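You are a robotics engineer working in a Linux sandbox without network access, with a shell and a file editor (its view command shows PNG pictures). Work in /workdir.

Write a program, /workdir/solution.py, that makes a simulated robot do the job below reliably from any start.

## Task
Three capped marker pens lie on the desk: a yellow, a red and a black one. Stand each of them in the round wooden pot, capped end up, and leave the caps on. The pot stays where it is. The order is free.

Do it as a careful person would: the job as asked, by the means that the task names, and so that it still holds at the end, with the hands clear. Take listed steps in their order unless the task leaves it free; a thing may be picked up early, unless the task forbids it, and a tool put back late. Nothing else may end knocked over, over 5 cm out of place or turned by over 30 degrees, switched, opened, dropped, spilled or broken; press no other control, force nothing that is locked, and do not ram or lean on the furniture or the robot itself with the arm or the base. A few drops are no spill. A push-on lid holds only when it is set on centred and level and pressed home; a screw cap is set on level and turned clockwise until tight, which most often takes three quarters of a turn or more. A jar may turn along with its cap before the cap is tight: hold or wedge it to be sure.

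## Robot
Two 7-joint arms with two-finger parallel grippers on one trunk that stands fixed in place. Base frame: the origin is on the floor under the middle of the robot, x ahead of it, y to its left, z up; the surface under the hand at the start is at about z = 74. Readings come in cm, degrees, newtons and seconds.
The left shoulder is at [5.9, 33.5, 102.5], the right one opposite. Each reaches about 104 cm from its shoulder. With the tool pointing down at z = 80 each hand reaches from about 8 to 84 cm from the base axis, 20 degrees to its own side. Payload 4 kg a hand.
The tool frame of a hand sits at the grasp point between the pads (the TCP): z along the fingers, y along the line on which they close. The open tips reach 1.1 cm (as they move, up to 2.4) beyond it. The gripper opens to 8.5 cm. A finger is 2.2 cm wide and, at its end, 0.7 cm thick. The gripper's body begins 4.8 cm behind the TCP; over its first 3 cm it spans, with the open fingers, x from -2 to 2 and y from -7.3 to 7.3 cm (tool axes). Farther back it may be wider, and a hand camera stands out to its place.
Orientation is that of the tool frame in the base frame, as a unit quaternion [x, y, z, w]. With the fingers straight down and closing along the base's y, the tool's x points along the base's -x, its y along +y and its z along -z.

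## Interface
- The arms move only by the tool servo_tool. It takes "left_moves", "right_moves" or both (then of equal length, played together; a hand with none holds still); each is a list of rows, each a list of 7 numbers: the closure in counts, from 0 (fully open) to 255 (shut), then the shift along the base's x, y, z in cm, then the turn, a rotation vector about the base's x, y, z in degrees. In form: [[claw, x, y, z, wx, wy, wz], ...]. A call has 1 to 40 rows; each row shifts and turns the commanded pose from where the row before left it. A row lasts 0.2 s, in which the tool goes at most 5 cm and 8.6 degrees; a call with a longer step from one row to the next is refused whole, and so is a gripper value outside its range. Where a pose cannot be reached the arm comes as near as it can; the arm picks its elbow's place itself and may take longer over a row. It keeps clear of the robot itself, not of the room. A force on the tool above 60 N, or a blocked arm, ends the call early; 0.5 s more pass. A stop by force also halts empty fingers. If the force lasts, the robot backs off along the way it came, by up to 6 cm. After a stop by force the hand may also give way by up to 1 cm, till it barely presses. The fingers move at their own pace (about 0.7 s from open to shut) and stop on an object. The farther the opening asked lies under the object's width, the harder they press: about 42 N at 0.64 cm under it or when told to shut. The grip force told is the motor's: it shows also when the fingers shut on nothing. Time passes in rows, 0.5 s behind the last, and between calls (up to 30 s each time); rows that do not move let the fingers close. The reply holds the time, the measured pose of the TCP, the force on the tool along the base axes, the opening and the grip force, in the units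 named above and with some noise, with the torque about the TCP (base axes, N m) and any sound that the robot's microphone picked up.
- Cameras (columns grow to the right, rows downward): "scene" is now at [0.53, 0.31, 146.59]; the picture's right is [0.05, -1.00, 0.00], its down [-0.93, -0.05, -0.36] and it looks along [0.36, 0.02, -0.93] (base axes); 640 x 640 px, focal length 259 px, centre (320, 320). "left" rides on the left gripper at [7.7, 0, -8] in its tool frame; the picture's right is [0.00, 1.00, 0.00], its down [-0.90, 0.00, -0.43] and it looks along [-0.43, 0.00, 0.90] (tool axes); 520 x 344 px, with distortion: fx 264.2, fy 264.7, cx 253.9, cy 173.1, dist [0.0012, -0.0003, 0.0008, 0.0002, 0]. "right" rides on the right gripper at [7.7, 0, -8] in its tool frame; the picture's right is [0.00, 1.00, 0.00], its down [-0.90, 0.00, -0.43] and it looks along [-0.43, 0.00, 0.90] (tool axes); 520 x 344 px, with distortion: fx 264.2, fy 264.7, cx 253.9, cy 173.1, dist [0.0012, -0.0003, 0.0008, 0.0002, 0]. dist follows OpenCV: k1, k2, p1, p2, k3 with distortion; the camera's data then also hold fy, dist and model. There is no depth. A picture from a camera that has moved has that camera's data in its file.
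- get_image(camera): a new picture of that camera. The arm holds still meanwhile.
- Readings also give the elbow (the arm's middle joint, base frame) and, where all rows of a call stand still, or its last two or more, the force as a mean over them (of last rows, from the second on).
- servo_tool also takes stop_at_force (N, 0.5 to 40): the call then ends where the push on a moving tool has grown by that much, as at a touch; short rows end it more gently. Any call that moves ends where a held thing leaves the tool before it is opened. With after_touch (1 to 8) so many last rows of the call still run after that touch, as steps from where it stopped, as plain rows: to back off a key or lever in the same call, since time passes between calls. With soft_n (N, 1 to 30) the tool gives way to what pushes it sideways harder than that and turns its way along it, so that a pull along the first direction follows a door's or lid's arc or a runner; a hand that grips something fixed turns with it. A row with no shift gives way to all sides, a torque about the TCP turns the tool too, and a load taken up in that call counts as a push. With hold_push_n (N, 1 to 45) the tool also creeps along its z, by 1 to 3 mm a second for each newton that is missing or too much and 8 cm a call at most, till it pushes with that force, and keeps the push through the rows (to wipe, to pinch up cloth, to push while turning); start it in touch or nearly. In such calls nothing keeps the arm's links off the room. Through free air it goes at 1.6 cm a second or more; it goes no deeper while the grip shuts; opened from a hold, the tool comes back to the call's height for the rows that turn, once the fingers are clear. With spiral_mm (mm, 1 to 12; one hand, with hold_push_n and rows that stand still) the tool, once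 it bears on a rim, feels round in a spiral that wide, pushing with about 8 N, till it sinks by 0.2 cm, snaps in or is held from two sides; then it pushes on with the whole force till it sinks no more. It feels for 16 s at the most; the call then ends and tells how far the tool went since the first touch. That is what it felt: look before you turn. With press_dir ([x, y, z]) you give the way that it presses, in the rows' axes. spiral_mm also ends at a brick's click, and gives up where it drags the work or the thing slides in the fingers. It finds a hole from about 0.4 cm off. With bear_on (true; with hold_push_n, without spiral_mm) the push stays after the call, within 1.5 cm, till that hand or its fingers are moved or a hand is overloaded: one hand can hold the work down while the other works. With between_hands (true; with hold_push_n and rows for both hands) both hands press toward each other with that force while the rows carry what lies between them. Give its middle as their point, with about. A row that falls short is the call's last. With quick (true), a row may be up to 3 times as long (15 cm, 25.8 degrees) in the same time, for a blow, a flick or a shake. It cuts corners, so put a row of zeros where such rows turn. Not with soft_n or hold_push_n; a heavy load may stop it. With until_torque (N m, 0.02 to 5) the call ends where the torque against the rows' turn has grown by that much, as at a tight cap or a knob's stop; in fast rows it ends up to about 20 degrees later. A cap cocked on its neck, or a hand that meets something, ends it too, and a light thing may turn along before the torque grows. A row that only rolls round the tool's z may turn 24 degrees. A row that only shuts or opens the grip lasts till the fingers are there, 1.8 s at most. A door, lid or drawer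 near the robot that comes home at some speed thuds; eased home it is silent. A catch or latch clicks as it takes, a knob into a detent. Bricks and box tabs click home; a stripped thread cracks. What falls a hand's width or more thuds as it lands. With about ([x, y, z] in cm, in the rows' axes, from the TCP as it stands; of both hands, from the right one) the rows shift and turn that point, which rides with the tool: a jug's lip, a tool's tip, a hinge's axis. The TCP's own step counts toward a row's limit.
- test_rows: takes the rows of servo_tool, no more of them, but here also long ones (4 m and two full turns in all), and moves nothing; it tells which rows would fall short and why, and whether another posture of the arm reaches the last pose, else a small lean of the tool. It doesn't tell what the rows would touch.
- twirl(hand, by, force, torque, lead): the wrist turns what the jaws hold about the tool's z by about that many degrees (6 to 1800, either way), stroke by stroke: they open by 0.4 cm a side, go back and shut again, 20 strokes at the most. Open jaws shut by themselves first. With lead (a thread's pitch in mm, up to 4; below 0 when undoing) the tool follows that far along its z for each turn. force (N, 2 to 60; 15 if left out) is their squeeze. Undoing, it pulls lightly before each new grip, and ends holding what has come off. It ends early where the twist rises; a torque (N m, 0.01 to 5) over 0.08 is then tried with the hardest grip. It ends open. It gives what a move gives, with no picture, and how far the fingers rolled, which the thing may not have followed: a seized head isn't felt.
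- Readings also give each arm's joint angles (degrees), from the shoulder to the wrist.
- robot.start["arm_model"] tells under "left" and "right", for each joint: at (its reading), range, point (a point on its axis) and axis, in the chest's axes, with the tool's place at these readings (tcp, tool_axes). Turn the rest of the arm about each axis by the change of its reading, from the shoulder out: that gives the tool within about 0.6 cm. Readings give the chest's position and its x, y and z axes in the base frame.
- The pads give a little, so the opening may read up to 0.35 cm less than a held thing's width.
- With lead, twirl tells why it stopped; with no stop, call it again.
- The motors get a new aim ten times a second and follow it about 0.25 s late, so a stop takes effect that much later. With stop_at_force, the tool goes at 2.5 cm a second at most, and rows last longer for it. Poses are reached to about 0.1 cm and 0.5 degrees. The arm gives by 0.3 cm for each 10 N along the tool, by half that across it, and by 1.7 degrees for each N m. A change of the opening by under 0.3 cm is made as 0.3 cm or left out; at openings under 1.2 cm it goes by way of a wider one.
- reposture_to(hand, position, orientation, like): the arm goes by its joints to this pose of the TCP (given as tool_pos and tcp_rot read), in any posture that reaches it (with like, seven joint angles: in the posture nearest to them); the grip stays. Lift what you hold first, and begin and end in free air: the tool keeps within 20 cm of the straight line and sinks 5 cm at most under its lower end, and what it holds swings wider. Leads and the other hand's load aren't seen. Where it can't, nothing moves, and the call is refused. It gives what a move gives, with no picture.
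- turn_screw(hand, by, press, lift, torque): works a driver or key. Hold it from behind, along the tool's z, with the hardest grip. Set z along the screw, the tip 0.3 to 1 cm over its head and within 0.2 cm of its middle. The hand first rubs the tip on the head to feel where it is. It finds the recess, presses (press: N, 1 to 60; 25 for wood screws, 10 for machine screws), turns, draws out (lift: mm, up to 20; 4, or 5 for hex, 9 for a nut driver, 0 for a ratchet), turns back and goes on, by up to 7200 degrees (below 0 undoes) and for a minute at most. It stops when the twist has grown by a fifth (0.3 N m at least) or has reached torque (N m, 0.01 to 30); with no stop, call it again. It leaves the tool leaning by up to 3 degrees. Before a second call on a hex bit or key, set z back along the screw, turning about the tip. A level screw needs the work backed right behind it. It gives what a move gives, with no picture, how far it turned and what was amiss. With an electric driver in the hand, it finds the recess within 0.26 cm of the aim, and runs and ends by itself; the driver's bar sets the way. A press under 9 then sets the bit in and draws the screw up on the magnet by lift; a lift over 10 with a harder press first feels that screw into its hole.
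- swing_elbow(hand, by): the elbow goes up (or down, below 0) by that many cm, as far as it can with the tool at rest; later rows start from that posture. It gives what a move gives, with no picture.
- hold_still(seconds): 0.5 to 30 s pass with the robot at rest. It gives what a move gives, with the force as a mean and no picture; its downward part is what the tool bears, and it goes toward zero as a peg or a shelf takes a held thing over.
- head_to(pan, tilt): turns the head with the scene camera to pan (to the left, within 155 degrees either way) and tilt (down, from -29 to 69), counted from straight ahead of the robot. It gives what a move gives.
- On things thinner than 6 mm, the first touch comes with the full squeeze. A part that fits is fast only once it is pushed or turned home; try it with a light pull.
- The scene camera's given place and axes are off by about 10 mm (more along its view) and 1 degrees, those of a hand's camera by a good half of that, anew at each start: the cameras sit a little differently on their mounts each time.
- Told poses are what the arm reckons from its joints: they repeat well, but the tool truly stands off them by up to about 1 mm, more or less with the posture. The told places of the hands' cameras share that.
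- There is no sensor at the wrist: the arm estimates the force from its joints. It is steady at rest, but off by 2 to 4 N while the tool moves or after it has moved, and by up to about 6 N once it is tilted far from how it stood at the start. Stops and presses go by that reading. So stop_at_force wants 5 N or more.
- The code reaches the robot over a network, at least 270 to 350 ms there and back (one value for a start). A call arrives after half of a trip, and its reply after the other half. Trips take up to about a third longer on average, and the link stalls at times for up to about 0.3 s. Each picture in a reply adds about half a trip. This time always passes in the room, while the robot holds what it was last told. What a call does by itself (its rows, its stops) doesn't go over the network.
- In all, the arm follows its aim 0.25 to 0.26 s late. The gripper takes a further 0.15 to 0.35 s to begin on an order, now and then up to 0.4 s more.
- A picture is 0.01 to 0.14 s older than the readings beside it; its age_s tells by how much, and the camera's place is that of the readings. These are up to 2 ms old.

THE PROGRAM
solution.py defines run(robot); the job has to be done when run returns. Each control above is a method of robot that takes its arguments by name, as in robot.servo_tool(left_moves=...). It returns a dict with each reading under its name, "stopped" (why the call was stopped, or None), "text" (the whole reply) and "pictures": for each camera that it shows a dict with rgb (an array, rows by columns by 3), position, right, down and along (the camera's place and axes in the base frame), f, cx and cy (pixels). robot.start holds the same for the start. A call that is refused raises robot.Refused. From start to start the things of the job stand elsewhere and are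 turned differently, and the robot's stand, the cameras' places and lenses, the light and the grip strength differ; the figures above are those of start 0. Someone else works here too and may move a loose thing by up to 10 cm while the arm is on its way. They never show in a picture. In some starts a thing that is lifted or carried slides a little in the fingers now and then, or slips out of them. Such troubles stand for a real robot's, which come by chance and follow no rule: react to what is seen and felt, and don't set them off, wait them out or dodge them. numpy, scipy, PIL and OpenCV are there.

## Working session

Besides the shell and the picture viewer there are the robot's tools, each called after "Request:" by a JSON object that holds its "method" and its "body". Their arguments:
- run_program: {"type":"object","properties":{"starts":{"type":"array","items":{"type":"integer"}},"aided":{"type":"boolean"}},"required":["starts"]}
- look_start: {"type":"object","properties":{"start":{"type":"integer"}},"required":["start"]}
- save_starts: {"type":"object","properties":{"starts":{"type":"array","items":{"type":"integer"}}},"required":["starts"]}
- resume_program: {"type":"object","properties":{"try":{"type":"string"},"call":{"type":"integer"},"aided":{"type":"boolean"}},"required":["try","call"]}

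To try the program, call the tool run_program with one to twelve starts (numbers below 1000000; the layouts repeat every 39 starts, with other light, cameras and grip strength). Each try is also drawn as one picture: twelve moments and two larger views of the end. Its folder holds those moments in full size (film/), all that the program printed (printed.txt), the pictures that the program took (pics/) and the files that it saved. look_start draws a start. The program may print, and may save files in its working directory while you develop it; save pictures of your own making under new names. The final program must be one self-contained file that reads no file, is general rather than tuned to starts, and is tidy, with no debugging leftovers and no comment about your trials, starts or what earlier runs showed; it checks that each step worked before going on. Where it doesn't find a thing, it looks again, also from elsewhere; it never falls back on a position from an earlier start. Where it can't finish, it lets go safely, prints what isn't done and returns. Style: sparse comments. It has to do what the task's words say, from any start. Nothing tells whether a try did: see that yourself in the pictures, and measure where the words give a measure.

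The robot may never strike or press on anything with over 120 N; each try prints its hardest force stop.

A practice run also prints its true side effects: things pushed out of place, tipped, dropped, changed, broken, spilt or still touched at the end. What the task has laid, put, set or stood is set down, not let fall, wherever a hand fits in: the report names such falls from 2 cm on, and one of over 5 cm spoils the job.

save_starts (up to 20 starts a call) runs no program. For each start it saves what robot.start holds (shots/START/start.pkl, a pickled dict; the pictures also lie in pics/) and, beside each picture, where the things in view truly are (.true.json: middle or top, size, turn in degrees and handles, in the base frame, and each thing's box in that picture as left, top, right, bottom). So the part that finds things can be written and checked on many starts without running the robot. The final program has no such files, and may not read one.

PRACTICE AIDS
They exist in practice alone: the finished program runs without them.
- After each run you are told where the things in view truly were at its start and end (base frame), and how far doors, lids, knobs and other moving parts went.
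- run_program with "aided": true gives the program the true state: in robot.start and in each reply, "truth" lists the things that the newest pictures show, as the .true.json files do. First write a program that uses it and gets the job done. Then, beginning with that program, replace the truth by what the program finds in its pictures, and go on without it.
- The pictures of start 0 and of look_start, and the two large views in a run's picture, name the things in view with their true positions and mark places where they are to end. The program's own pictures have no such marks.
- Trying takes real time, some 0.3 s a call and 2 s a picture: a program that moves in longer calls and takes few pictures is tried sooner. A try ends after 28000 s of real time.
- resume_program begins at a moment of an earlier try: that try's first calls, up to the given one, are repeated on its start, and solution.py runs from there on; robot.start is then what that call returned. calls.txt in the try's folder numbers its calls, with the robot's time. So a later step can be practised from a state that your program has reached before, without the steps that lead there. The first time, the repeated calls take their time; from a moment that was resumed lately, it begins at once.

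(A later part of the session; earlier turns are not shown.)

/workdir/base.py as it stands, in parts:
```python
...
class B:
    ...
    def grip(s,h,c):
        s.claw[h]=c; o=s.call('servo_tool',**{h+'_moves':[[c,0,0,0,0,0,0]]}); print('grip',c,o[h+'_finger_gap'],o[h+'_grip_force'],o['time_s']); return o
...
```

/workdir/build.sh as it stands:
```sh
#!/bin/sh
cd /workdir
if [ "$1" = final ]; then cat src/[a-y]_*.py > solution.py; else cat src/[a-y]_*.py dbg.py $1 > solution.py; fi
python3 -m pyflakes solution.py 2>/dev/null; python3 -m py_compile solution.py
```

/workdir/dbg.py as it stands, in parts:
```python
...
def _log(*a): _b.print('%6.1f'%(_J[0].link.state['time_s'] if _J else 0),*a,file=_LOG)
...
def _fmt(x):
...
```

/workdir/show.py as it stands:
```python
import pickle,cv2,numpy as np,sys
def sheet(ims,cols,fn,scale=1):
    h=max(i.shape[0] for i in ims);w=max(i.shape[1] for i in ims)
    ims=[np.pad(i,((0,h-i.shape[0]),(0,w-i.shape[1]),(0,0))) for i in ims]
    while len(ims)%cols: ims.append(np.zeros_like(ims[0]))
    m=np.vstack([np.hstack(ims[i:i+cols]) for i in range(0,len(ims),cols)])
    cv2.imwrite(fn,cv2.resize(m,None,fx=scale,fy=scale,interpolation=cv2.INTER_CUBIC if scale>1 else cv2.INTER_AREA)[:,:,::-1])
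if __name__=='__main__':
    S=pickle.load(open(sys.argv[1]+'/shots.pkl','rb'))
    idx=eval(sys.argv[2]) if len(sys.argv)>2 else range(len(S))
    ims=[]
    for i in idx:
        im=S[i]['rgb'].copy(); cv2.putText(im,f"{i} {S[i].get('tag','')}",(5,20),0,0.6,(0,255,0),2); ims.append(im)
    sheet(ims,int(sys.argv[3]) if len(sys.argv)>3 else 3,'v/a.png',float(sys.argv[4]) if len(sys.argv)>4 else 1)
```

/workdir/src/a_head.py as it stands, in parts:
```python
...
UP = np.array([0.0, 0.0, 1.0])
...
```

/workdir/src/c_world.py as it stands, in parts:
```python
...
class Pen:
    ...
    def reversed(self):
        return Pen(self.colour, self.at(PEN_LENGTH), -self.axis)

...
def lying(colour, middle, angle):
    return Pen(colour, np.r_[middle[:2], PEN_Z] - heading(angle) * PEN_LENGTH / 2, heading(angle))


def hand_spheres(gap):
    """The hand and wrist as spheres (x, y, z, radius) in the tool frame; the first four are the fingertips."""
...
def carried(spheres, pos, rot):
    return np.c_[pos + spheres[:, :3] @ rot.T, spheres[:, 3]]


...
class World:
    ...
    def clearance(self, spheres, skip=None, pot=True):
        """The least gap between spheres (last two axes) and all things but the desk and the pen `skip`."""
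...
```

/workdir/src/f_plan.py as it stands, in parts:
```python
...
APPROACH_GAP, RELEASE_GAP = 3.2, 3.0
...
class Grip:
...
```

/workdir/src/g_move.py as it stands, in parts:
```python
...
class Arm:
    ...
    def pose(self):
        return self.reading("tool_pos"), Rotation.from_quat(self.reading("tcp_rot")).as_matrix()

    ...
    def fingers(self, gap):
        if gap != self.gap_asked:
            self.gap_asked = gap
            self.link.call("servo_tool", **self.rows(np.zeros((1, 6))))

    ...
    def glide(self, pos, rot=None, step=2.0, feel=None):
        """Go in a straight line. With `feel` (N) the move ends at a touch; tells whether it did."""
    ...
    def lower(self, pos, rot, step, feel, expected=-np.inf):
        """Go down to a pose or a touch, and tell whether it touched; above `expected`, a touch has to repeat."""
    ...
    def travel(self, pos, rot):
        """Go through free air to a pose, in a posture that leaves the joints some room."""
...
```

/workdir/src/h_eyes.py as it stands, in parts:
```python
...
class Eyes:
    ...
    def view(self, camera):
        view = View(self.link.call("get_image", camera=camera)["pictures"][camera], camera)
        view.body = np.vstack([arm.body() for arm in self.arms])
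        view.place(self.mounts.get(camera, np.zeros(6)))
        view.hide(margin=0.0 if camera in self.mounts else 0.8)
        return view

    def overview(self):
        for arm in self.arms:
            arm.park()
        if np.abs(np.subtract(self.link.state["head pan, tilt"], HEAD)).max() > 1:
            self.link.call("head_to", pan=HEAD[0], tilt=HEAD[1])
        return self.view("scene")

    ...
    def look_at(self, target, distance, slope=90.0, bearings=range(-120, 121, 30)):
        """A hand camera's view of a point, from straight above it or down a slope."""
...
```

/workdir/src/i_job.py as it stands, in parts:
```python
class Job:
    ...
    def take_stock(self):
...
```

```bash
cd /workdir && grep -B3 "held thing left" runs/012_start19[68]/log.txt | cut -c18-200; echo; grep -v "pot_unmoved -> True\|lower -> False\|carry gap\|recover" runs/012_start198/log.txt | sed 's/ cap=True//g; s/ up=-\?0//g; s/ 74.75//g; s/\[56[0-9. -]*74. *\]//' | cut -c1-170 | sed -n 9,200p
```

```text
/log.txt- 236.2       carry gap 1.39 f 38 tail [39.91 21.75 76.22] cap [39.93  7.75 76.22] rows 1
/log.txt- 236.2 lay  Grip(right 7 90 False c=0.0) Pen(yellow mid=[43.97 20.93 74.75] b=-75 up=0 cap=True)
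/log.txt- 238.1       carry gap 1.39 f 38 tail [42.17 27.59 76.25] cap [45.71 14.05 76.2 ] rows 4
/log.txt: 239.9    ! servo_tool stopped in row 5 (right hand): the held thing left the tool; the commanded  [] [array([44.2 , 21.03, 77.81])] [array([ 0.1, -2.7,  1.6])]

/log.txt- 281.5    lower -> False 
/log.txt- 284.0       carry gap 1.48 f 38 tail [41.51 27.83 76.21] cap [44.98 14.26 76.24] rows 1
/log.txt- 285.0       carry gap 1.48 f 38 tail [41.55 27.84 78.17] cap [45.02 14.27 78.2 ] rows 1
/log.txt: 289.0    ! servo_tool stopped in row 15 (right hand): the held thing left the tool; the commanded ['heard: thud'] [array([43.11, 13.4 , 88.71])] [array([ 1. , -1.3,  0.4])]

/log.txt- 103.7    lower -> False 
/log.txt- 105.6    lower -> False 
/log.txt- 108.0       carry gap 1.60 f 41 tail [ 35.8  -19.56  76.26] cap [ 35.76 -33.56  76.28] rows 1
/log.txt: 109.8    ! servo_tool stopped in row 3 (right hand): the held thing left the tool; the commanded  [] [array([ 41.01, -31.93,  80.46])] [array([0.2, 0.4, 0.1])]

/log.txt- 748.2    lower -> False 
/log.txt- 750.0    lower -> False 
/log.txt- 752.9       carry gap 1.48 f 41 tail [40.12 -1.21 76.25] cap [ 40.72 -15.2   76.31] rows 1
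/log.txt: 754.3    ! servo_tool stopped in row 2 (right hand): the held thing left the tool; the commanded  [] [array([ 41.21, -13.63,  80.19])] [array([ 1.5, -0.6,  0.7])]

/log.txt- 810.4    lower -> False 
/log.txt- 813.1       carry gap 1.48 f 41 tail [42.24 -1.6  76.21] cap [ 43.64 -15.53  76.23] rows 1
/log.txt- 814.2       carry gap 1.48 f 41 tail [42.28 -1.59 78.3 ] cap [ 43.68 -15.52  78.3 ] rows 1
/log.txt: 816.6    ! servo_tool stopped in row 7 (right hand): the held thing left the tool; the commanded  [] [array([ 43.4 , -14.49,  82.58])] [array([ 0.5,  1.2, -0.1])]

  79.5    measure_pen V10 Pen(red mid=[ 45.5  -21.5  ] b=88) [ 56.85 -21.1   74.  ] -> Pen(red mid=[ 45.64 -21.64 ] b=-91) 
  85.8    cap_step V11 Pen(yellow mid=[44.82  9.81] b=90) [ 56.85 -21.1   74.  ] -> -0.19 
  85.8    measure_pen V11 Pen(yellow mid=[45.   10.  ] b=92) [ 56.85 -21.1   74.  ] -> Pen(yellow mid=[44.82  9.81] b=-90) 
  90.7    fit_pot [V12] [ 56.85 -21.1   74.  ] -> [ 56.45 -20.8   74.  ] 
  90.7 pick  Grip(right 11.8 55 False c=0.1) Pen(black mid=[ 35.81 -26.66 ] b=-90)
 100.0    cap_step V14 Pen(black mid=[ 35.77 -26.51 ] b=-90) [ 56.45 -20.8   74.  ] -> 0.26 
 100.0    measure_pen V14 Pen(black mid=[ 35.81 -26.66 ] b=-90) [ 56.45 -20.8   74.  ] -> Pen(black mid=[ 35.77 -26.51 ] b=-90) 
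 109.8    ! servo_tool stopped in row 3 (right hand): the held thing left the tool; the commanded  [] [array([ 41.01, -31.93,  80.46])] [array([0.2, 0.4, 0.1])]
 109.8 PRINT the black pen slipped out of the fingers; looking again
 130.9    measure_pen V16 Pen(black mid=[60.5  15.75] b=88) [ 56.45 -20.8   74.  ] -> None 
 134.1    measure_pen V17 Pen(black mid=[60.75  0.  ] b=88) [ 56.45 -20.8   74.  ] -> None 
 140.8    measure_pen V18 Pen(black mid=[ 35.75 -26.5  ] b=92) [ 56.45 -20.8   74.  ] -> None 
 144.7    fit_pot [V19] [ 56.45 -20.8   74.  ] -> [ 56.45 -20.8   74.  ] 
 148.2    spot_potted [V19, V20] black [ 56.45 -20.8   74.  ] -> None 
 158.9    spot_potted [V19, V20, V21] black [ 56.45 -20.8   74.  ] -> None 
 167.4    spot_potted [V19, V20, V21, V22] black [ 56.45 -20.8   74.  ] -> None 
 167.4 pick  Grip(right 11.8 55 False c=0.1) Pen(yellow mid=[44.82  9.81] b=-90)
 176.3    cap_step V24 Pen(yellow mid=[44.79  9.94] b=-90) [ 56.45 -20.8   74.  ] -> 0.20 
 176.3    measure_pen V24 Pen(yellow mid=[44.82  9.81] b=-90) [ 56.45 -20.8   74.  ] -> Pen(yellow mid=[44.79  9.94] b=-90) 
 194.2    held 26 25 like 0.59 0.50 same
 200.7 put_in  right Stand(75 75 c=0.0)
 211.3    ! servo_tool stopped in row 18 (right hand): the force on the tool changed by as much as [] [array([ 56.68, -19.94,  88.05])] [array([ 0.9, -0.3,  1. ])]
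 211.3    lower -> True 
 237.3    measure_pen V29 Pen(black mid=[60.5  15.5 ] b=88) [ 56.45 -20.8   74.  ] -> None 
 240.3    measure_pen V30 Pen(black mid=[60.5  -0.25] b=92) [ 56.45 -20.8   74.  ] -> None 
 246.9    measure_pen V31 Pen(black mid=[ 35.75 -26.5  ] b=92) [ 56.45 -20.8   74.  ] -> None 
 250.8    fit_pot [V32] [ 56.45 -20.8   74.  ] -> [ 56.45 -21.    74.  ] 
 254.2    spot_potted [V32, V33] black [ 56.45 -21.    74.  ] -> None 
 254.2    spot_potted [V32, V33] yellow [ 56.45 -21.    74.  ] -> Pen(yellow mid=[ 57.04 -18.07  82.13] b=79 up=74) 
 265.1    spot_potted [V32, V33, V34] black [ 56.45 -21.    74.  ] -> None 
 265.1    spot_potted [V32, V33, V34] yellow [ 56.45 -21.    74.  ] -> Pen(yellow mid=[ 57.04 -18.07  82.13] b=79 up=74) 
 273.6    spot_potted [V32, V33, V34, V35] black [ 56.45 -21.    74.  ] -> None 
 273.6    spot_potted [V32, V33, V34, V35] yellow [ 56.45 -21.    74.  ] -> Pen(yellow mid=[ 57.04 -18.07  82.13] b=79 up=74) 
 273.6    plan_shift -> [4.80, Grip(right 2 55 True c=4.4), Pen(red mid=[ 41.64 -19.64 ] b=-91)] 
 273.6 pick  Grip(right 2 55 True c=4.4) Pen(red mid=[ 45.64 -21.64 ] b=-91)
 289.7    cap_step V37 Pen(red mid=[ 45.74 -21.64 ] b=-91) [ 56.45 -21.    74.  ] -> 0.17 
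 289.7    measure_pen V37 Pen(red mid=[ 45.64 -21.64 ] b=-91) [ 56.45 -21.    74.  ] -> Pen(red mid=[ 45.74 -21.64 ] b=-91) 
 297.9 lay  Grip(right 2 55 True c=4.4) Pen(red mid=[ 41.64 -19.64 ] b=-91)
 325.9    measure_pen V39 Pen(black mid=[60.5  15.5 ] b=88) [ 56.45 -21.    74.  ] -> None 
 329.0    measure_pen V40 Pen(black mid=[60.5  -0.25] b=92) [ 56.45 -21.    74.  ] -> None 
 335.6    measure_pen V41 Pen(black mid=[ 35.75 -26.5  ] b=92) [ 56.45 -21.    74.  ] -> None 
 335.6 pick  Grip(right 11.8 55 False c=0.0) Pen(red mid=[ 41.64 -19.64 ] b=-91)
 342.0    cap_step V43 Pen(red mid=[ 42.78 -19.74 ] b=-84) [ 56.45 -21.    74.  ] -> 0.00 
 342.0    measure_pen V43 Pen(red mid=[ 41.64 -19.64 ] b=-91) [ 56.45 -21.    74.  ] -> Pen(red mid=[ 42.78 -19.74 ] b=-84 cap=False) 
 342.0 PRINT the red pen is not where it was; looking again
 362.7    measure_pen V45 Pen(black mid=[60.5  15.5 ] b=88) [ 56.45 -21.    74.  ] -> None 
 366.5    measure_pen V46 Pen(black mid=[60.75  0.  ] b=88) [ 56.45 -21.    74.  ] -> None 
 373.2    measure_pen V47 Pen(black mid=[ 35.75 -26.5  ] b=92) [ 56.45 -21.    74.  ] -> None 
 379.4    cap_step V48 Pen(red mid=[ 42.71 -19.61 ] b=95) [ 56.45 -21.    74.  ] -> -0.19 
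 379.4    measure_pen V48 Pen(red mid=[ 42.75 -19.5  ] b=96) [ 56.45 -21.    74.  ] -> Pen(red mid=[ 42.71 -19.61 ] b=-85) 
 382.8    fit_pot [V49] [ 56.45 -21.    74.  ] -> [ 56.45 -20.9   74.  ] 
 386.3    spot_potted [V49, V50] black [ 56.45 -20.9   74.  ] -> None 
 386.3    spot_potted [V49, V50] yellow [ 56.45 -20.9   74.  ] -> Pen(yellow mid=[ 57.04 -17.97  82.13] b=79 up=74) 
 397.2    spot_potted [V49, V50, V51] black [ 56.45 -20.9   74.  ] -> None 
 397.2    spot_potted [V49, V50, V51] yellow [ 56.45 -20.9   74.  ] -> Pen(yellow mid=[ 57.04 -17.97  82.13] b=79 up=74) 
 405.7    spot_potted [V49, V50, V51, V52] black [ 56.45 -20.9   74.  ] -> None 
 405.7    spot_potted [V49, V50, V51, V52] yellow [ 56.45 -20.9   74.  ] -> Pen(yellow mid=[ 57.04 -17.97  82.13] b=79 up=74) 
 405.7 pick  Grip(right 11.8 62 False c=0.4) Pen(red mid=[ 42.71 -19.61 ] b=-85)
 413.4    cap_step V54 Pen(red mid=[ 42.67 -19.53 ] b=-85) [ 56.45 -20.9   74.  ] -> 0.23 
 413.4    measure_pen V54 Pen(red mid=[ 42.71 -19.61 ] b=-85) [ 56.45 -20.9   74.  ] -> Pen(red mid=[ 42.67 -19.53 ] b=-85) 
 418.5    ! servo_tool stopped in row 3 (right hand): the force on the tool changed by as much as  [] [array([ 43.2 , -24.9 ,  78.06])] [array([ 0.3, -0.9,  2.9])]
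 420.0    ! servo_tool stopped in row 3 (right hand): the force on the tool changed by as much as  [] [array([ 43.2 , -24.92,  78.09])] [array([ 0.3, -1. ,  2.4])]
 420.0    lower -> True 
 420.0 PRINT the fingers met something at the red pen; looking again
 439.9    measure_pen V56 Pen(black mid=[60.5  15.5 ] b=88) [ 56.45 -20.9   74.  ] -> None 
 442.9    measure_pen V57 Pen(black mid=[60.75  0.  ] b=88) [ 56.45 -20.9   74.  ] -> None 
 449.6    measure_pen V58 Pen(black mid=[ 35.75 -26.5  ] b=92) [ 56.45 -20.9   74.  ] -> None 
 453.4    fit_pot [V59] [ 56.45 -20.9   74.  ] -> [ 56.45 -20.9   74.  ] 
 456.8    spot_potted [V59, V60] black [ 56.45 -20.9   74.  ] -> None 
 456.8    spot_potted [V59, V60] yellow [ 56.45 -20.9   74.  ] -> Pen(yellow mid=[ 57.04 -17.97  82.13] b=79 up=74) 
 467.6    spot_potted [V59, V60, V61] black [ 56.45 -20.9   74.  ] -> None 
 467.6    spot_potted [V59, V60, V61] yellow [ 56.45 -20.9   74.  ] -> Pen(yellow mid=[ 57.04 -17.97  82.13] b=79 up=74) 
 476.2    spot_potted [V59, V60, V61, V62] black [ 56.45 -20.9   74.  ] -> None 
 476.2    spot_potted [V59, V60, V61, V62] yellow [ 56.45 -20.9   74.  ] -> Pen(yellow mid=[ 57.04 -17.97  82.13] b=79 up=74) 
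 476.2 pick  Grip(right 11.8 48 False c=0.4) Pen(red mid=[ 42.71 -19.61 ] b=-85)
 484.6    cap_step V64 Pen(red mid=[ 42.68 -19.39 ] b=-85) [ 56.45 -20.9   74.  ] -> 0.21 
 484.6    measure_pen V64 Pen(red mid=[ 42.71 -19.61 ] b=-85) [ 56.45 -20.9   74.  ] -> Pen(red mid=[ 42.68 -19.39 ] b=-85) 
 489.9    ! servo_tool stopped in row 3 (right hand): the force on the tool changed by as much as  [] [array([ 43.24, -25.02,  77.94])] [array([ 0.6, -0.7,  3.3])]
 491.5    ! servo_tool stopped in row 3 (right hand): the force on the tool changed by as much as  [] [array([ 43.25, -25.04,  77.94])] [array([ 1.3, -0.2,  2.6])]
 491.5    lower -> True 
 491.5 PRINT the fingers met something at the red pen; looking again
 511.3    measure_pen V66 Pen(black mid=[60.5  15.5 ] b=88) [ 56.45 -20.9   74.  ] -> None 
 514.4    measure_pen V67 Pen(black mid=[60.75  0.  ] b=88) [ 56.45 -20.9   74.  ] -> None 
 521.0    measure_pen V68 Pen(black mid=[ 35.75 -26.5  ] b=92) [ 56.45 -20.9   74.  ] -> None 
 524.9    fit_pot [V69] [ 56.45 -20.9   74.  ] -> [ 56.45 -20.9   74.  ] 
 528.3    spot_potted [V69, V70] black [ 56.45 -20.9   74.  ] -> None 
 528.3    spot_potted [V69, V70] yellow [ 56.45 -20.9   74.  ] -> Pen(yellow mid=[ 57.04 -17.97  82.13] b=79 up=74) 
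 539.1    spot_potted [V69, V70, V71] black [ 56.45 -20.9   74.  ] -> None 
 539.1    spot_potted [V69, V70, V71] yellow [ 56.45 -20.9   74.  ] -> Pen(yellow mid=[ 57.04 -18.17  82.17] b=78 up=75) 
 547.8    spot_potted [V69, V70, V71, V72] black [ 56.45 -20.9   74.  ] -> None 
 547.8    spot_potted [V69, V70, V71, V72] yellow [ 56.45 -20.9   74.  ] -> Pen(yellow mid=[ 57.04 -18.17  82.17] b=78 up=75) 
 547.8 pick  Grip(right 11.8 68 False c=1.3) Pen(red mid=[ 42.71 -19.61 ] b=-85)
 555.1    cap_step V74 Pen(red mid=[ 42.7  -19.59 ] b=-85) [ 56.45 -20.9   74.  ] -> 0.22 
 555.1    measure_pen V74 Pen(red mid=[ 42.71 -19.61 ] b=-85) [ 56.45 -20.9   74.  ] -> Pen(red mid=[ 42.7  -19.59 ] b=-85) 
 559.2    ! servo_tool stopped in row 4 (right hand): the force on the tool changed by as much as  [] [array([ 43.23, -24.94,  78.06])] [array([ 0.2, -0.3,  2.1])]
 562.1    ! servo_tool stopped in row 4 (right hand): the force on the tool changed by as much as  [] [array([ 43.19, -24.85,  77.33])] [array([1.8, 0.2, 1.7])]
 563.7    ! servo_tool stopped in row 3 (right hand): the force on the tool changed by as much as  [] [array([ 43.21, -24.83,  77.26])] [array([ 0.1, -0.5,  2.1])]
 563.7    lower -> True 
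 567.4 PRINT the red pen slipped out of the fingers; looking again
 588.3    measure_pen V76 Pen(black mid=[60.5  15.5 ] b=88) [ 56.45 -20.9   74.  ] -> None 
 591.4    measure_pen V77 Pen(black mid=[60.75  0.  ] b=88) [ 56.45 -20.9   74.  ] -> None 
 598.1    cap_step V78 Pen(black mid=[ 40.74 -26.9  ] b=109) [ 56.45 -20.9   74.  ] -> -0.04 
 598.1    measure_pen V78 Pen(black mid=[ 35.75 -26.5  ] b=92) [ 56.45 -20.9   74.  ] -> Pen(black mid=[ 40.74 -26.9  ] b=109 cap=False) 
 603.5    cap_step V79 Pen(red mid=[ 42.45 -20.19 ] b=93) [ 56.45 -20.9   74.  ] -> -0.25 
 603.5    measure_pen V79 Pen(red mid=[ 42.5  -20.25 ] b=92) [ 56.45 -20.9   74.  ] -> Pen(red mid=[ 42.45 -20.19 ] b=-87) 
 606.9    fit_pot [V80] [ 56.45 -20.9   74.  ] -> [ 56.45 -20.9   74.  ] 
 610.4    spot_potted [V80, V81] yellow [ 56.45 -20.9   74.  ] -> Pen(yellow mid=[ 57.04 -17.97  82.13] b=79 up=74) 
 610.4    plan_shift -> [inf, None, None] cpu 3.2
 610.4    plan_shift -> [5.54, Grip(right 4.5 90 True c=0.9), Pen(red mid=[40.45 -8.19] b=-87)] 
 610.4 pick  Grip(right 4.5 90 True c=0.9) Pen(red mid=[ 42.45 -20.19 ] b=-87)
 630.9    cap_step V83 Pen(red mid=[ 42.58 -20.16 ] b=-87) [ 56.45 -20.9   74.  ] -> 0.20 
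 630.9    measure_pen V83 Pen(red mid=[ 42.45 -20.19 ] b=-87) [ 56.45 -20.9   74.  ] -> Pen(red mid=[ 42.58 -20.16 ] b=-87) 
 639.2 lay  Grip(right 4.5 90 True c=0.9) Pen(red mid=[40.45 -8.19] b=-87)
 669.5    measure_pen V85 Pen(black mid=[60.5  15.75] b=88) [ 56.45 -20.9   74.  ] -> None 
 722.9    calibrate -> [ 0.49  0.46  0.06 -0.09  0.09 -0.37] 
 728.4    measure_pen V95 Pen(black mid=[48.5  57.75] b=20) [ 56.45 -20.9   74.  ] -> None 
 736.6    cap_step V96 Pen(black mid=[ 40.53 -27.48 ] b=104) [ 56.45 -20.9   74.  ] -> 0.00 
 736.6    measure_pen V96 Pen(black mid=[ 35.75 -26.5  ] b=92) [ 56.45 -20.9   74.  ] -> Pen(black mid=[ 40.53 -27.48 ] b=104 cap=False) 
 736.6 pick  Grip(right 11.8 55 False c=3.1) Pen(red mid=[40.45 -8.19] b=-87)
 744.6    cap_step V98 Pen(red mid=[40.39 -8.13] b=-87) [ 56.45 -20.9   74.  ] -> 0.17 
 744.6    measure_pen V98 Pen(red mid=[40.45 -8.19] b=-87) [ 56.45 -20.9   74.  ] -> Pen(red mid=[40.39 -8.13] b=-87) 
 754.3    ! servo_tool stopped in row 2 (right hand): the held thing left the tool; the commanded  [] [array([ 41.21, -13.63,  80.19])] [array([ 1.5, -0.6,  0.7])]
 754.3 PRINT the red pen slipped out of the fingers; looking again
 775.9    measure_pen V100 Pen(black mid=[60.5  15.5 ] b=88) [ 56.45 -20.9   74.  ] -> None 
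 778.9    measure_pen V101 Pen(black mid=[60.75  0.  ] b=88) [ 56.45 -20.9   74.  ] -> None 
 785.5    cap_step V102 Pen(black mid=[ 40.61 -26.95 ] b=109) [ 56.45 -20.9   74.  ] -> -0.07 
 785.5    measure_pen V102 Pen(black mid=[ 35.75 -26.5  ] b=92) [ 56.45 -20.9   74.  ] -> Pen(black mid=[ 40.61 -26.95 ] b=109 cap=False) 
 791.4    cap_step V103 Pen(red mid=[43.05 -8.53] b=96) [ 56.45 -20.9   74.  ] -> -0.18 
 791.4    measure_pen V103 Pen(red mid=[43.25 -8.75] b=96) [ 56.45 -20.9   74.  ] -> Pen(red mid=[43.05 -8.53] b=-84) 
 794.2    fit_pot [V104] [ 56.45 -20.9   74.  ] -> [ 56.45 -20.9   74.  ] 
 797.5    spot_potted [V104, V105] yellow [ 56.45 -20.9   74.  ] -> Pen(yellow mid=[ 57.04 -17.97  82.13] b=79 up=74) 
 797.5 pick  Grip(right 11.8 68 False c=4.3) Pen(red mid=[43.05 -8.53] b=-84)
 804.8    cap_step V107 Pen(red mid=[43.02 -8.53] b=-84) [ 56.45 -20.9   74.  ] -> 0.20 
 804.8    measure_pen V107 Pen(red mid=[43.05 -8.53] b=-84) [ 56.45 -20.9   74.  ] -> Pen(red mid=[43.02 -8.53] b=-84) 
 816.6    ! servo_tool stopped in row 7 (right hand): the held thing left the tool; the commanded  [] [array([ 43.4 , -14.49,  82.58])] [array([ 0.5,  1.2, -0.1])]
 816.6 PRINT the red pen slipped out of the fingers; looking again
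 837.2    measure_pen V109 Pen(black mid=[60.5  15.75] b=88) [ 56.45 -20.9   74.  ] -> None 
 840.2    measure_pen V110 Pen(black mid=[60.75  0.  ] b=88) [ 56.45 -20.9   74.  ] -> None 
 846.8    cap_step V111 Pen(black mid=[ 40.65 -27.06 ] b=109) [ 56.45 -20.9   74.  ] -> -0.08 
 846.8    measure_pen V111 Pen(black mid=[ 35.75 -26.5  ] b=92) [ 56.45 -20.9   74.  ] -> Pen(black mid=[ 40.65 -27.06 ] b=-71) 
 852.9    cap_step V112 Pen(red mid=[44.16 -9.34] b=80) [ 56.45 -20.9   74.  ] -> -0.19 
 852.9    measure_pen V112 Pen(red mid=[44.25 -9.  ] b=80) [ 56.45 -20.9   74.  ] -> Pen(red mid=[44.16 -9.34] b=-100) 
 856.3    fit_pot [V113] [ 56.45 -20.9   74.  ] -> [ 56.45 -20.9   74.  ] 
 860.5    spot_potted [V113, V114] yellow [ 56.45 -20.9   74.  ] -> Pen(yellow mid=[ 57.04 -17.97  82.13] b=79 up=74) 
 860.5 pick  Grip(right 11.8 62 False c=0.4) Pen(black mid=[ 40.65 -27.06 ] b=-71)
 867.6    measure_pen V116 Pen(black mid=[ 40.65 -27.06 ] b=-71) [ 56.45 -20.9   74.  ] -> None 
 867.6 PRINT the black pen is not where it was; looking again
 887.5    measure_pen V118 Pen(black mid=[60.5  15.5 ] b=88) [ 56.45 -20.9   74.  ] -> None 
 890.6    measure_pen V119 Pen(black mid=[60.75  0.  ] b=88) [ 56.45 -20.9   74.  ] -> None 
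 897.1    cap_step V120 Pen(black mid=[ 40.57 -26.8  ] b=109) [ 56.45 -20.9   74.  ] -> -0.09 
 897.1    measure_pen V120 Pen(black mid=[ 35.75 -26.5  ] b=92) [ 56.45 -20.9   74.  ] -> Pen(black mid=[ 40.57 -26.8  ] b=-71) 
 900.9    fit_pot [V121] [ 56.45 -20.9   74.  ] -> [ 56.45 -20.9   74.  ] 
 904.4    spot_potted [V121, V122] yellow [ 56.45 -20.9   74.  ] -> Pen(yellow mid=[ 57.04 -17.97  82.13] b=79 up=74) 
 904.4 pick  Grip(right 11.8 68 False c=1.2) Pen(black mid=[ 40.57 -26.8  ] b=-71)
 911.3    measure_pen V124 Pen(black mid=[ 40.57 -26.8  ] b=-71) [ 56.45 -20.9   74.  ] -> None 
 911.3 PRINT the black pen is not where it was; looking again
 930.6    measure_pen V126 Pen(black mid=[60.5  15.75] b=88) [ 56.45 -20.9   74.  ] -> None 
 933.8    measure_pen V127 Pen(black mid=[60.75  0.  ] b=88) [ 56.45 -20.9   74.  ] -> None 
 940.4    cap_step V128 Pen(black mid=[ 40.65 -26.95 ] b=110) [ 56.45 -20.9   74.  ] -> -0.08 
 940.4    measure_pen V128 Pen(black mid=[ 35.75 -26.5  ] b=92) [ 56.45 -20.9   74.  ] -> Pen(black mid=[ 40.65 -26.95 ] b=-70) 
 944.2    fit_pot [V129] [ 56.45 -20.9   74.  ] -> [ 56.45 -20.9   74.  ] 
 947.6    spot_potted [V129, V130] yellow [ 56.45 -20.9   74.  ] -> Pen(yellow mid=[ 57.04 -17.97  82.13] b=79 up=74) 
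 947.6 pick  Grip(right 11.8 62 False c=3.4) Pen(black mid=[ 40.65 -26.95 ] b=-70)
 954.7    measure_pen V132 Pen(black mid=[ 40.65 -26.95 ] b=-70) [ 56.45 -20.9   74.  ] -> None 
 954.7 PRINT the black pen is not where it was; looking again
 974.2    measure_pen V134 Pen(black mid=[60.5  15.5 ] b=88) [ 56.45 -20.9   74.  ] -> None 
 977.2    measure_pen V135 Pen(black mid=[60.5   0.  ] b=92) [ 56.45 -20.9   74.  ] -> None 
 983.7    cap_step V136 Pen(black mid=[ 40.59 -26.9  ] b=109) [ 56.45 -20.9   74.  ] -> -0.07 
 983.7    measure_pen V136 Pen(black mid=[ 35.75 -26.5  ] b=92) [ 56.45 -20.9   74.  ] -> Pen(black mid=[ 40.59 -26.9  ] b=109 cap=False) 
 987.5    fit_pot [V137] [ 56.45 -20.9   74.  ] -> [ 56.45 -20.9   74.  ] 
 990.9    spot_potted [V137, V138] yellow [ 56.45 -20.9   74.  ] -> Pen(yellow mid=[ 57.04 -17.97  82.13] b=79 up=74) 
 990.9 pick  Grip(right 11.8 62 False c=4.2) Pen(red mid=[44.16 -9.34] b=-100)
 999.9    cap_step V140 Pen(red mid=[44.16 -9.22] b=-100) [ 56.45 -20.9   74.  ] -> 0.20 
 999.9    measure_pen V140 Pen(red mid=[44.16 -9.34] b=-100) [ 56.45 -20.9   74.  ] -> Pen(red mid=[44.16 -9.22] b=-100) 
1022.3    held 142 141 like 0.83 0.73 same
1028.9 put_in  right Stand(75 -25 c=0.0)
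1041.4    ! servo_tool stopped in row 18 (right hand): the force on the tool changed by as much as [] [array([ 58.48, -24.06,  87.61])] [array([ 1.5, -1.3,  2.7])]
1041.4    lower -> True 
1067.8    measure_pen V145 Pen(black mid=[60.5  15.5 ] b=88) [ 56.45 -20.9   74.  ] -> None 
1081.0    measure_pen V146 Pen(black mid=[49.5  58.  ] b=16) [ 56.45 -20.9   74.  ] -> None 
1089.1    cap_step V147 Pen(black mid=[ 40.59 -27.41 ] b=105) [ 56.45 -20.9   74.  ] -> -0.03 
1089.1    measure_pen V147 Pen(black mid=[ 35.75 -26.5  ] b=92) [ 56.45 -20.9   74.  ] -> Pen(black mid=[ 40.59 -27.41 ] b=105 cap=False) 
1093.4    fit_pot [V148] [ 56.45 -20.9   74.  ] -> [ 56.45 -21.    74.  ] 
1096.9    spot_potted [V148, V149] red [ 56.45 -21.    74.  ] -> Pen(red mid=[ 57.82 -23.54  82.15] b=-62 up=75) 
1096.9    spot_potted [V148, V149] yellow [ 56.45 -21.    74.  ] -> Pen(yellow mid=[ 57.04 -18.07  82.13] b=79 up=74) 
1096.9    plan_shift -> [1.42, Grip(right 7 72 False c=0.3), Pen(black mid=[ 42.59 -19.41 ] b=90)] 
1096.9 pick  Grip(right 7 72 False c=0.3) Pen(black mid=[ 40.59 -27.41 ] b=105 cap=False)
1114.9    cap_step V151 Pen(black mid=[ 39.78 -24.09 ] b=105) [ 56.45 -21.    74.  ] -> -0.08 
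1114.9    measure_pen V151 Pen(black mid=[ 40.59 -27.41 ] b=105 cap=False) [ 56.45 -21.    74.  ] -> Pen(black mid=[ 39.78 -24.09 ] b=-75) 
1114.9 PRINT the black pen is not where it was; looking again
1139.7    measure_pen V153 Pen(black mid=[60.5  15.5 ] b=88) [ 56.45 -21.    74.  ] -> None 
1153.0    measure_pen V154 Pen(black mid=[48.5  57.75] b=20) [ 56.45 -21.    74.  ] -> None 
```

```bash
cd /workdir && tail -12 runs/012_start198/log.txt | cut -c1-170; python3 show.py runs/012_start198 "[18,78,116,151,155,156,157,158]" 2 1.35
```

```text
1169.1    spot_potted [V156, V157] black [ 56.45 -21.    74.  ] -> None 
1169.1    spot_potted [V156, V157] red [ 56.45 -21.    74.  ] -> Pen(red mid=[ 57.82 -23.34  82.18] b=-60 up=76 cap=True) 
1169.1    spot_potted [V156, V157] yellow [ 56.45 -21.    74.  ] -> Pen(yellow mid=[ 57.04 -18.07  82.13] b=79 up=74 cap=True) 
1180.0    spot_potted [V156, V157, V158] black [ 56.45 -21.    74.  ] -> None 
1180.0    spot_potted [V156, V157, V158] red [ 56.45 -21.    74.  ] -> Pen(red mid=[ 57.82 -23.54  82.15] b=-62 up=75 cap=True) 
1180.0    spot_potted [V156, V157, V158] yellow [ 56.45 -21.    74.  ] -> Pen(yellow mid=[ 57.04 -18.07  82.13] b=79 up=74 cap=True) 
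1188.6    spot_potted [V156, V157, V158, V159] black [ 56.45 -21.    74.  ] -> Pen(black mid=[ 55.97 -20.04  81.94] b=117 up=69 cap=True) 
1188.6    spot_potted [V156, V157, V158, V159] red [ 56.45 -21.    74.  ] -> Pen(red mid=[ 57.82 -23.54  82.15] b=-62 up=75 cap=True) 
1188.6    spot_potted [V156, V157, V158, V159] yellow [ 56.45 -21.    74.  ] -> Pen(yellow mid=[ 57.04 -18.07  82.13] b=79 up=74 cap=True) 
1188.6 recover 
1195.4 PRINT all three pens stand in the pot
1195.4 END [Pen(black mid=[ 55.97 -20.04  81.94] b=117 up=69 cap=True), Pen(red mid=[ 57.82 -23.54  82.15] b=-62 up=75 cap=True), Pen(yellow mid=[ 57.04 -18.07  82.13] b=
```

View /workdir/v/a.png

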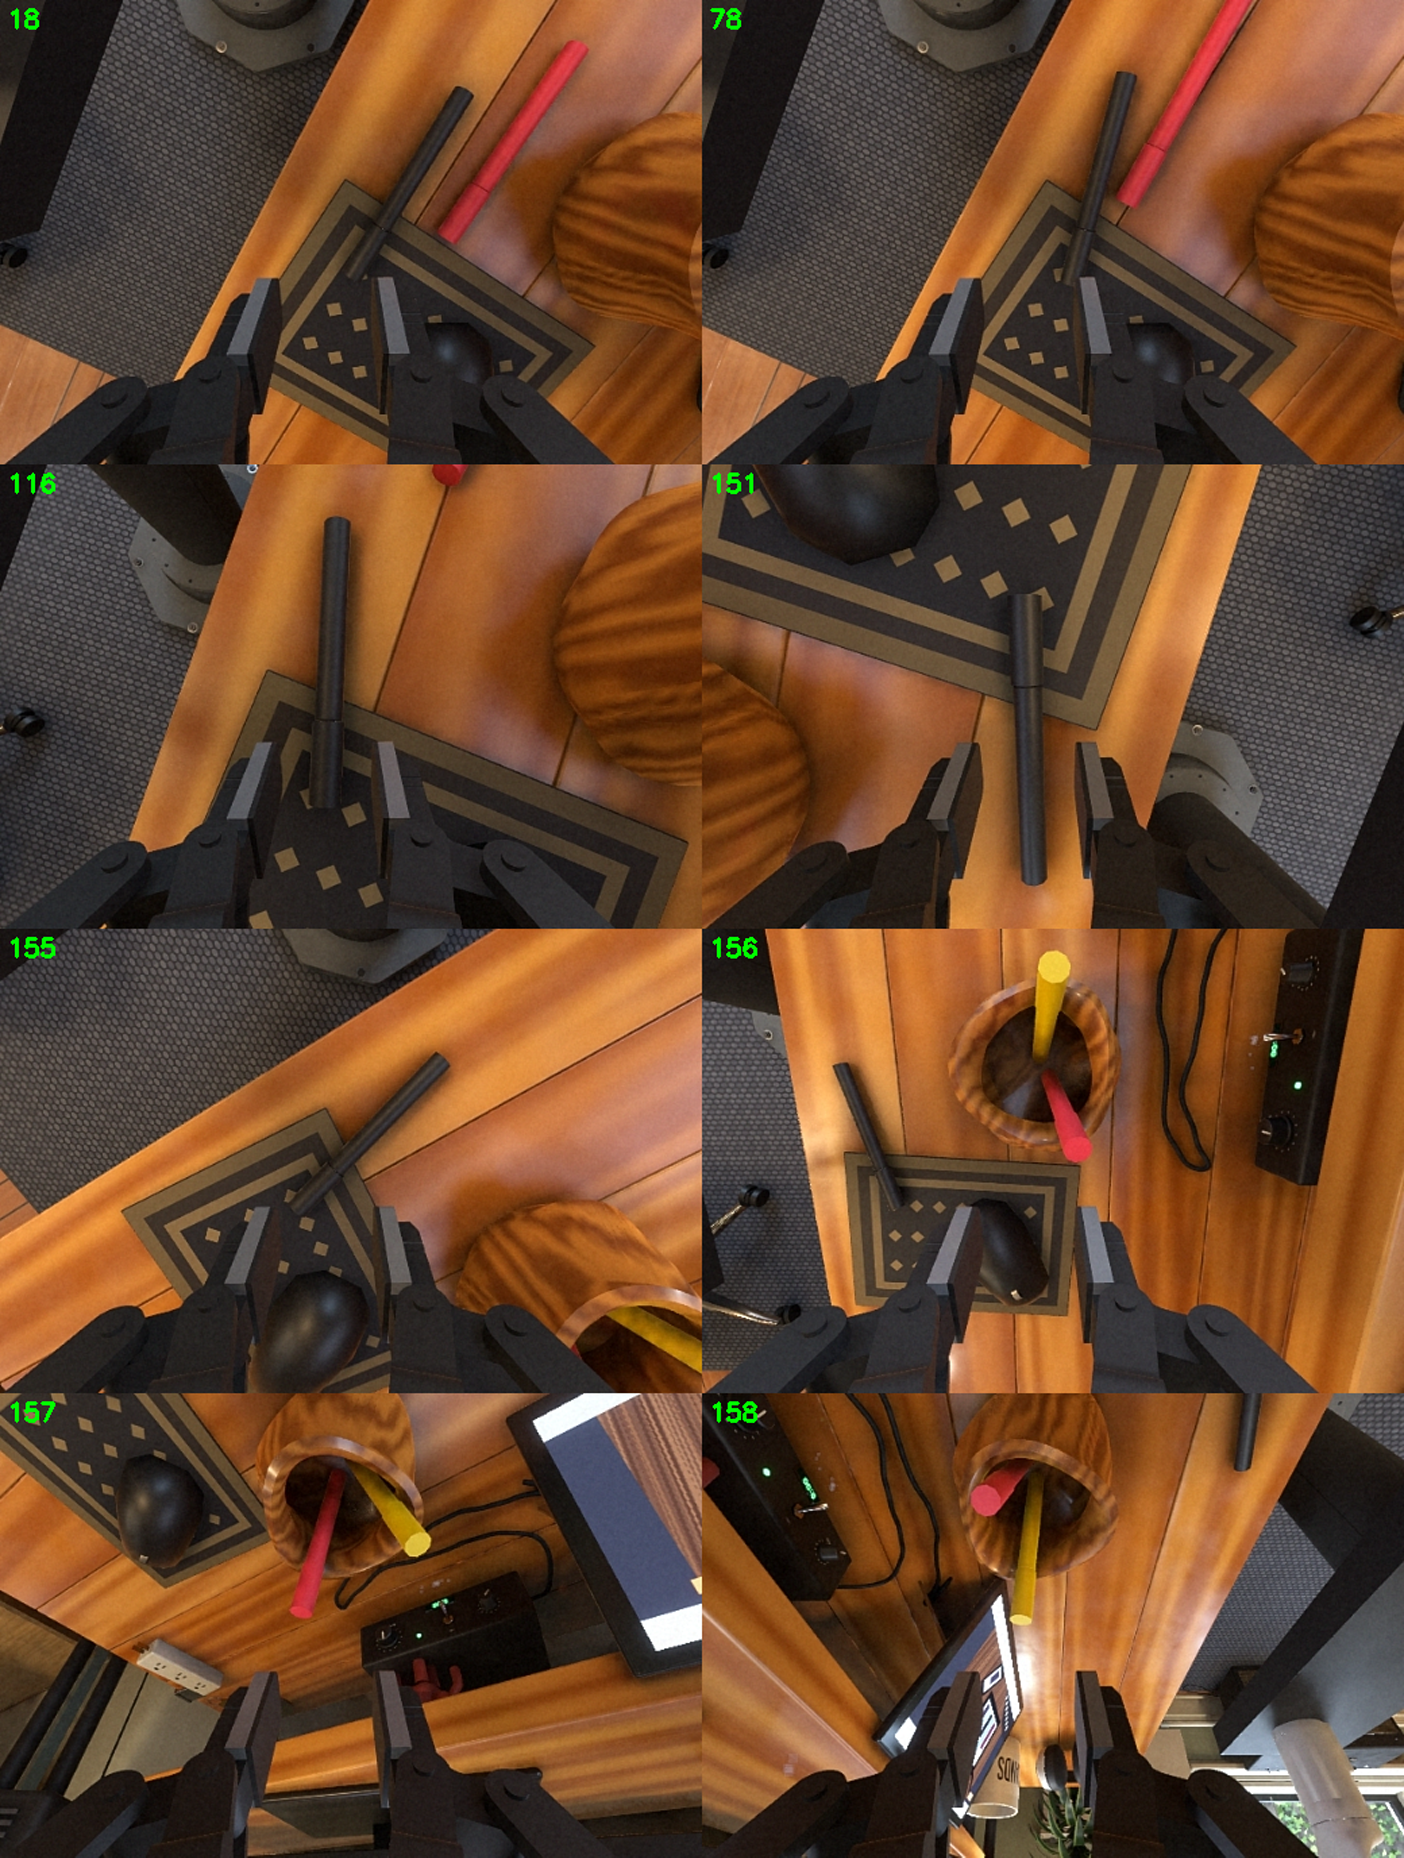

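```bash
cd /workdir && grep -h "carry gap" runs/012*/log.txt | awk '{print $4}' | sort | uniq -c | tr '\n' ' '; cat > x_mat.py <<'E'

def run(robot):
    job=Job(robot); w=job.world; arm=job.arms[0]
    try:
        job.take_stock()
        pen=w.lying['black']; mat=pen.middle+[12.5,-11.0,0]
        _log('PENS',_fmt(list(w.lying.values())))
        for dx,dy,ang in ((-4,6,-80),(-5,0,-90),(-2.5,5.3,-4),(-4,1.5,-120),(-7.7,0,-94),(-2,3.2,-4),(-4.5,1,-60)):
            place=lying('black',mat+[dx,dy,0],ang); grip=Grip(arm,7,90 if ang<-30 else 72)
            pos,rot=grip.pose(place,w)
            if w.clearance(carried(hand_spheres(3.2),pos,rot)[4:],'black')<0.0 : _log('skip',dx,dy,ang); continue
            arm.fingers(APPROACH_GAP)
            p0,r0=grip.pose(pen,w); arm.travel(p0+UP*5,r0); arm.glide(p0+UP*1.5,r0); arm.lower(p0,r0,0.25,8); arm.fingers(0.0)
            if not arm.holding: break
            arm.glide(p0+UP*5); arm.glide(pos+UP*5,rot); arm.glide(pos+UP*1.5,rot); arm.lower(pos+UP*0.1,rot,0.25,6); arm.fingers(APPROACH_GAP); arm.glide(pos+UP*5)
            pen=w.lying['black']=place
            def tag(name): _SHOTS[-1]['tag']=name; _SHOTS[-1]['place']=(place.tail,place.axis); _SHOTS[-1]['truth']=job.link.state.get('truth')
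            job.eyes.view('right'); tag('hover')
            p1,r1=Grip(arm,11.8,55).pose(place if ang<-30 else place.reversed(),w)
            try: arm.travel(p1+UP*6,r1); job.eyes.view('right'); tag('caphover')
            except NoWay: pass
            job.eyes.look_at(place.middle,24); tag('look')
            job.eyes.look_at(place.middle+[3,4,0],24,bearings=(60,90)); tag('look2')
            job.eyes.overview(); tag('scene')
    finally: _pickle.dump(_SHOTS,open('shots.pkl','wb'))
E
./build.sh x_mat.py
```

```text
      5 0.00       1 0.72       1 1.33      16 1.36       2 1.39      13 1.40      12 1.41      35 1.47      33 1.48       7 1.49       9 1.51      39 1.52      96 1.60      32 1.61 
```

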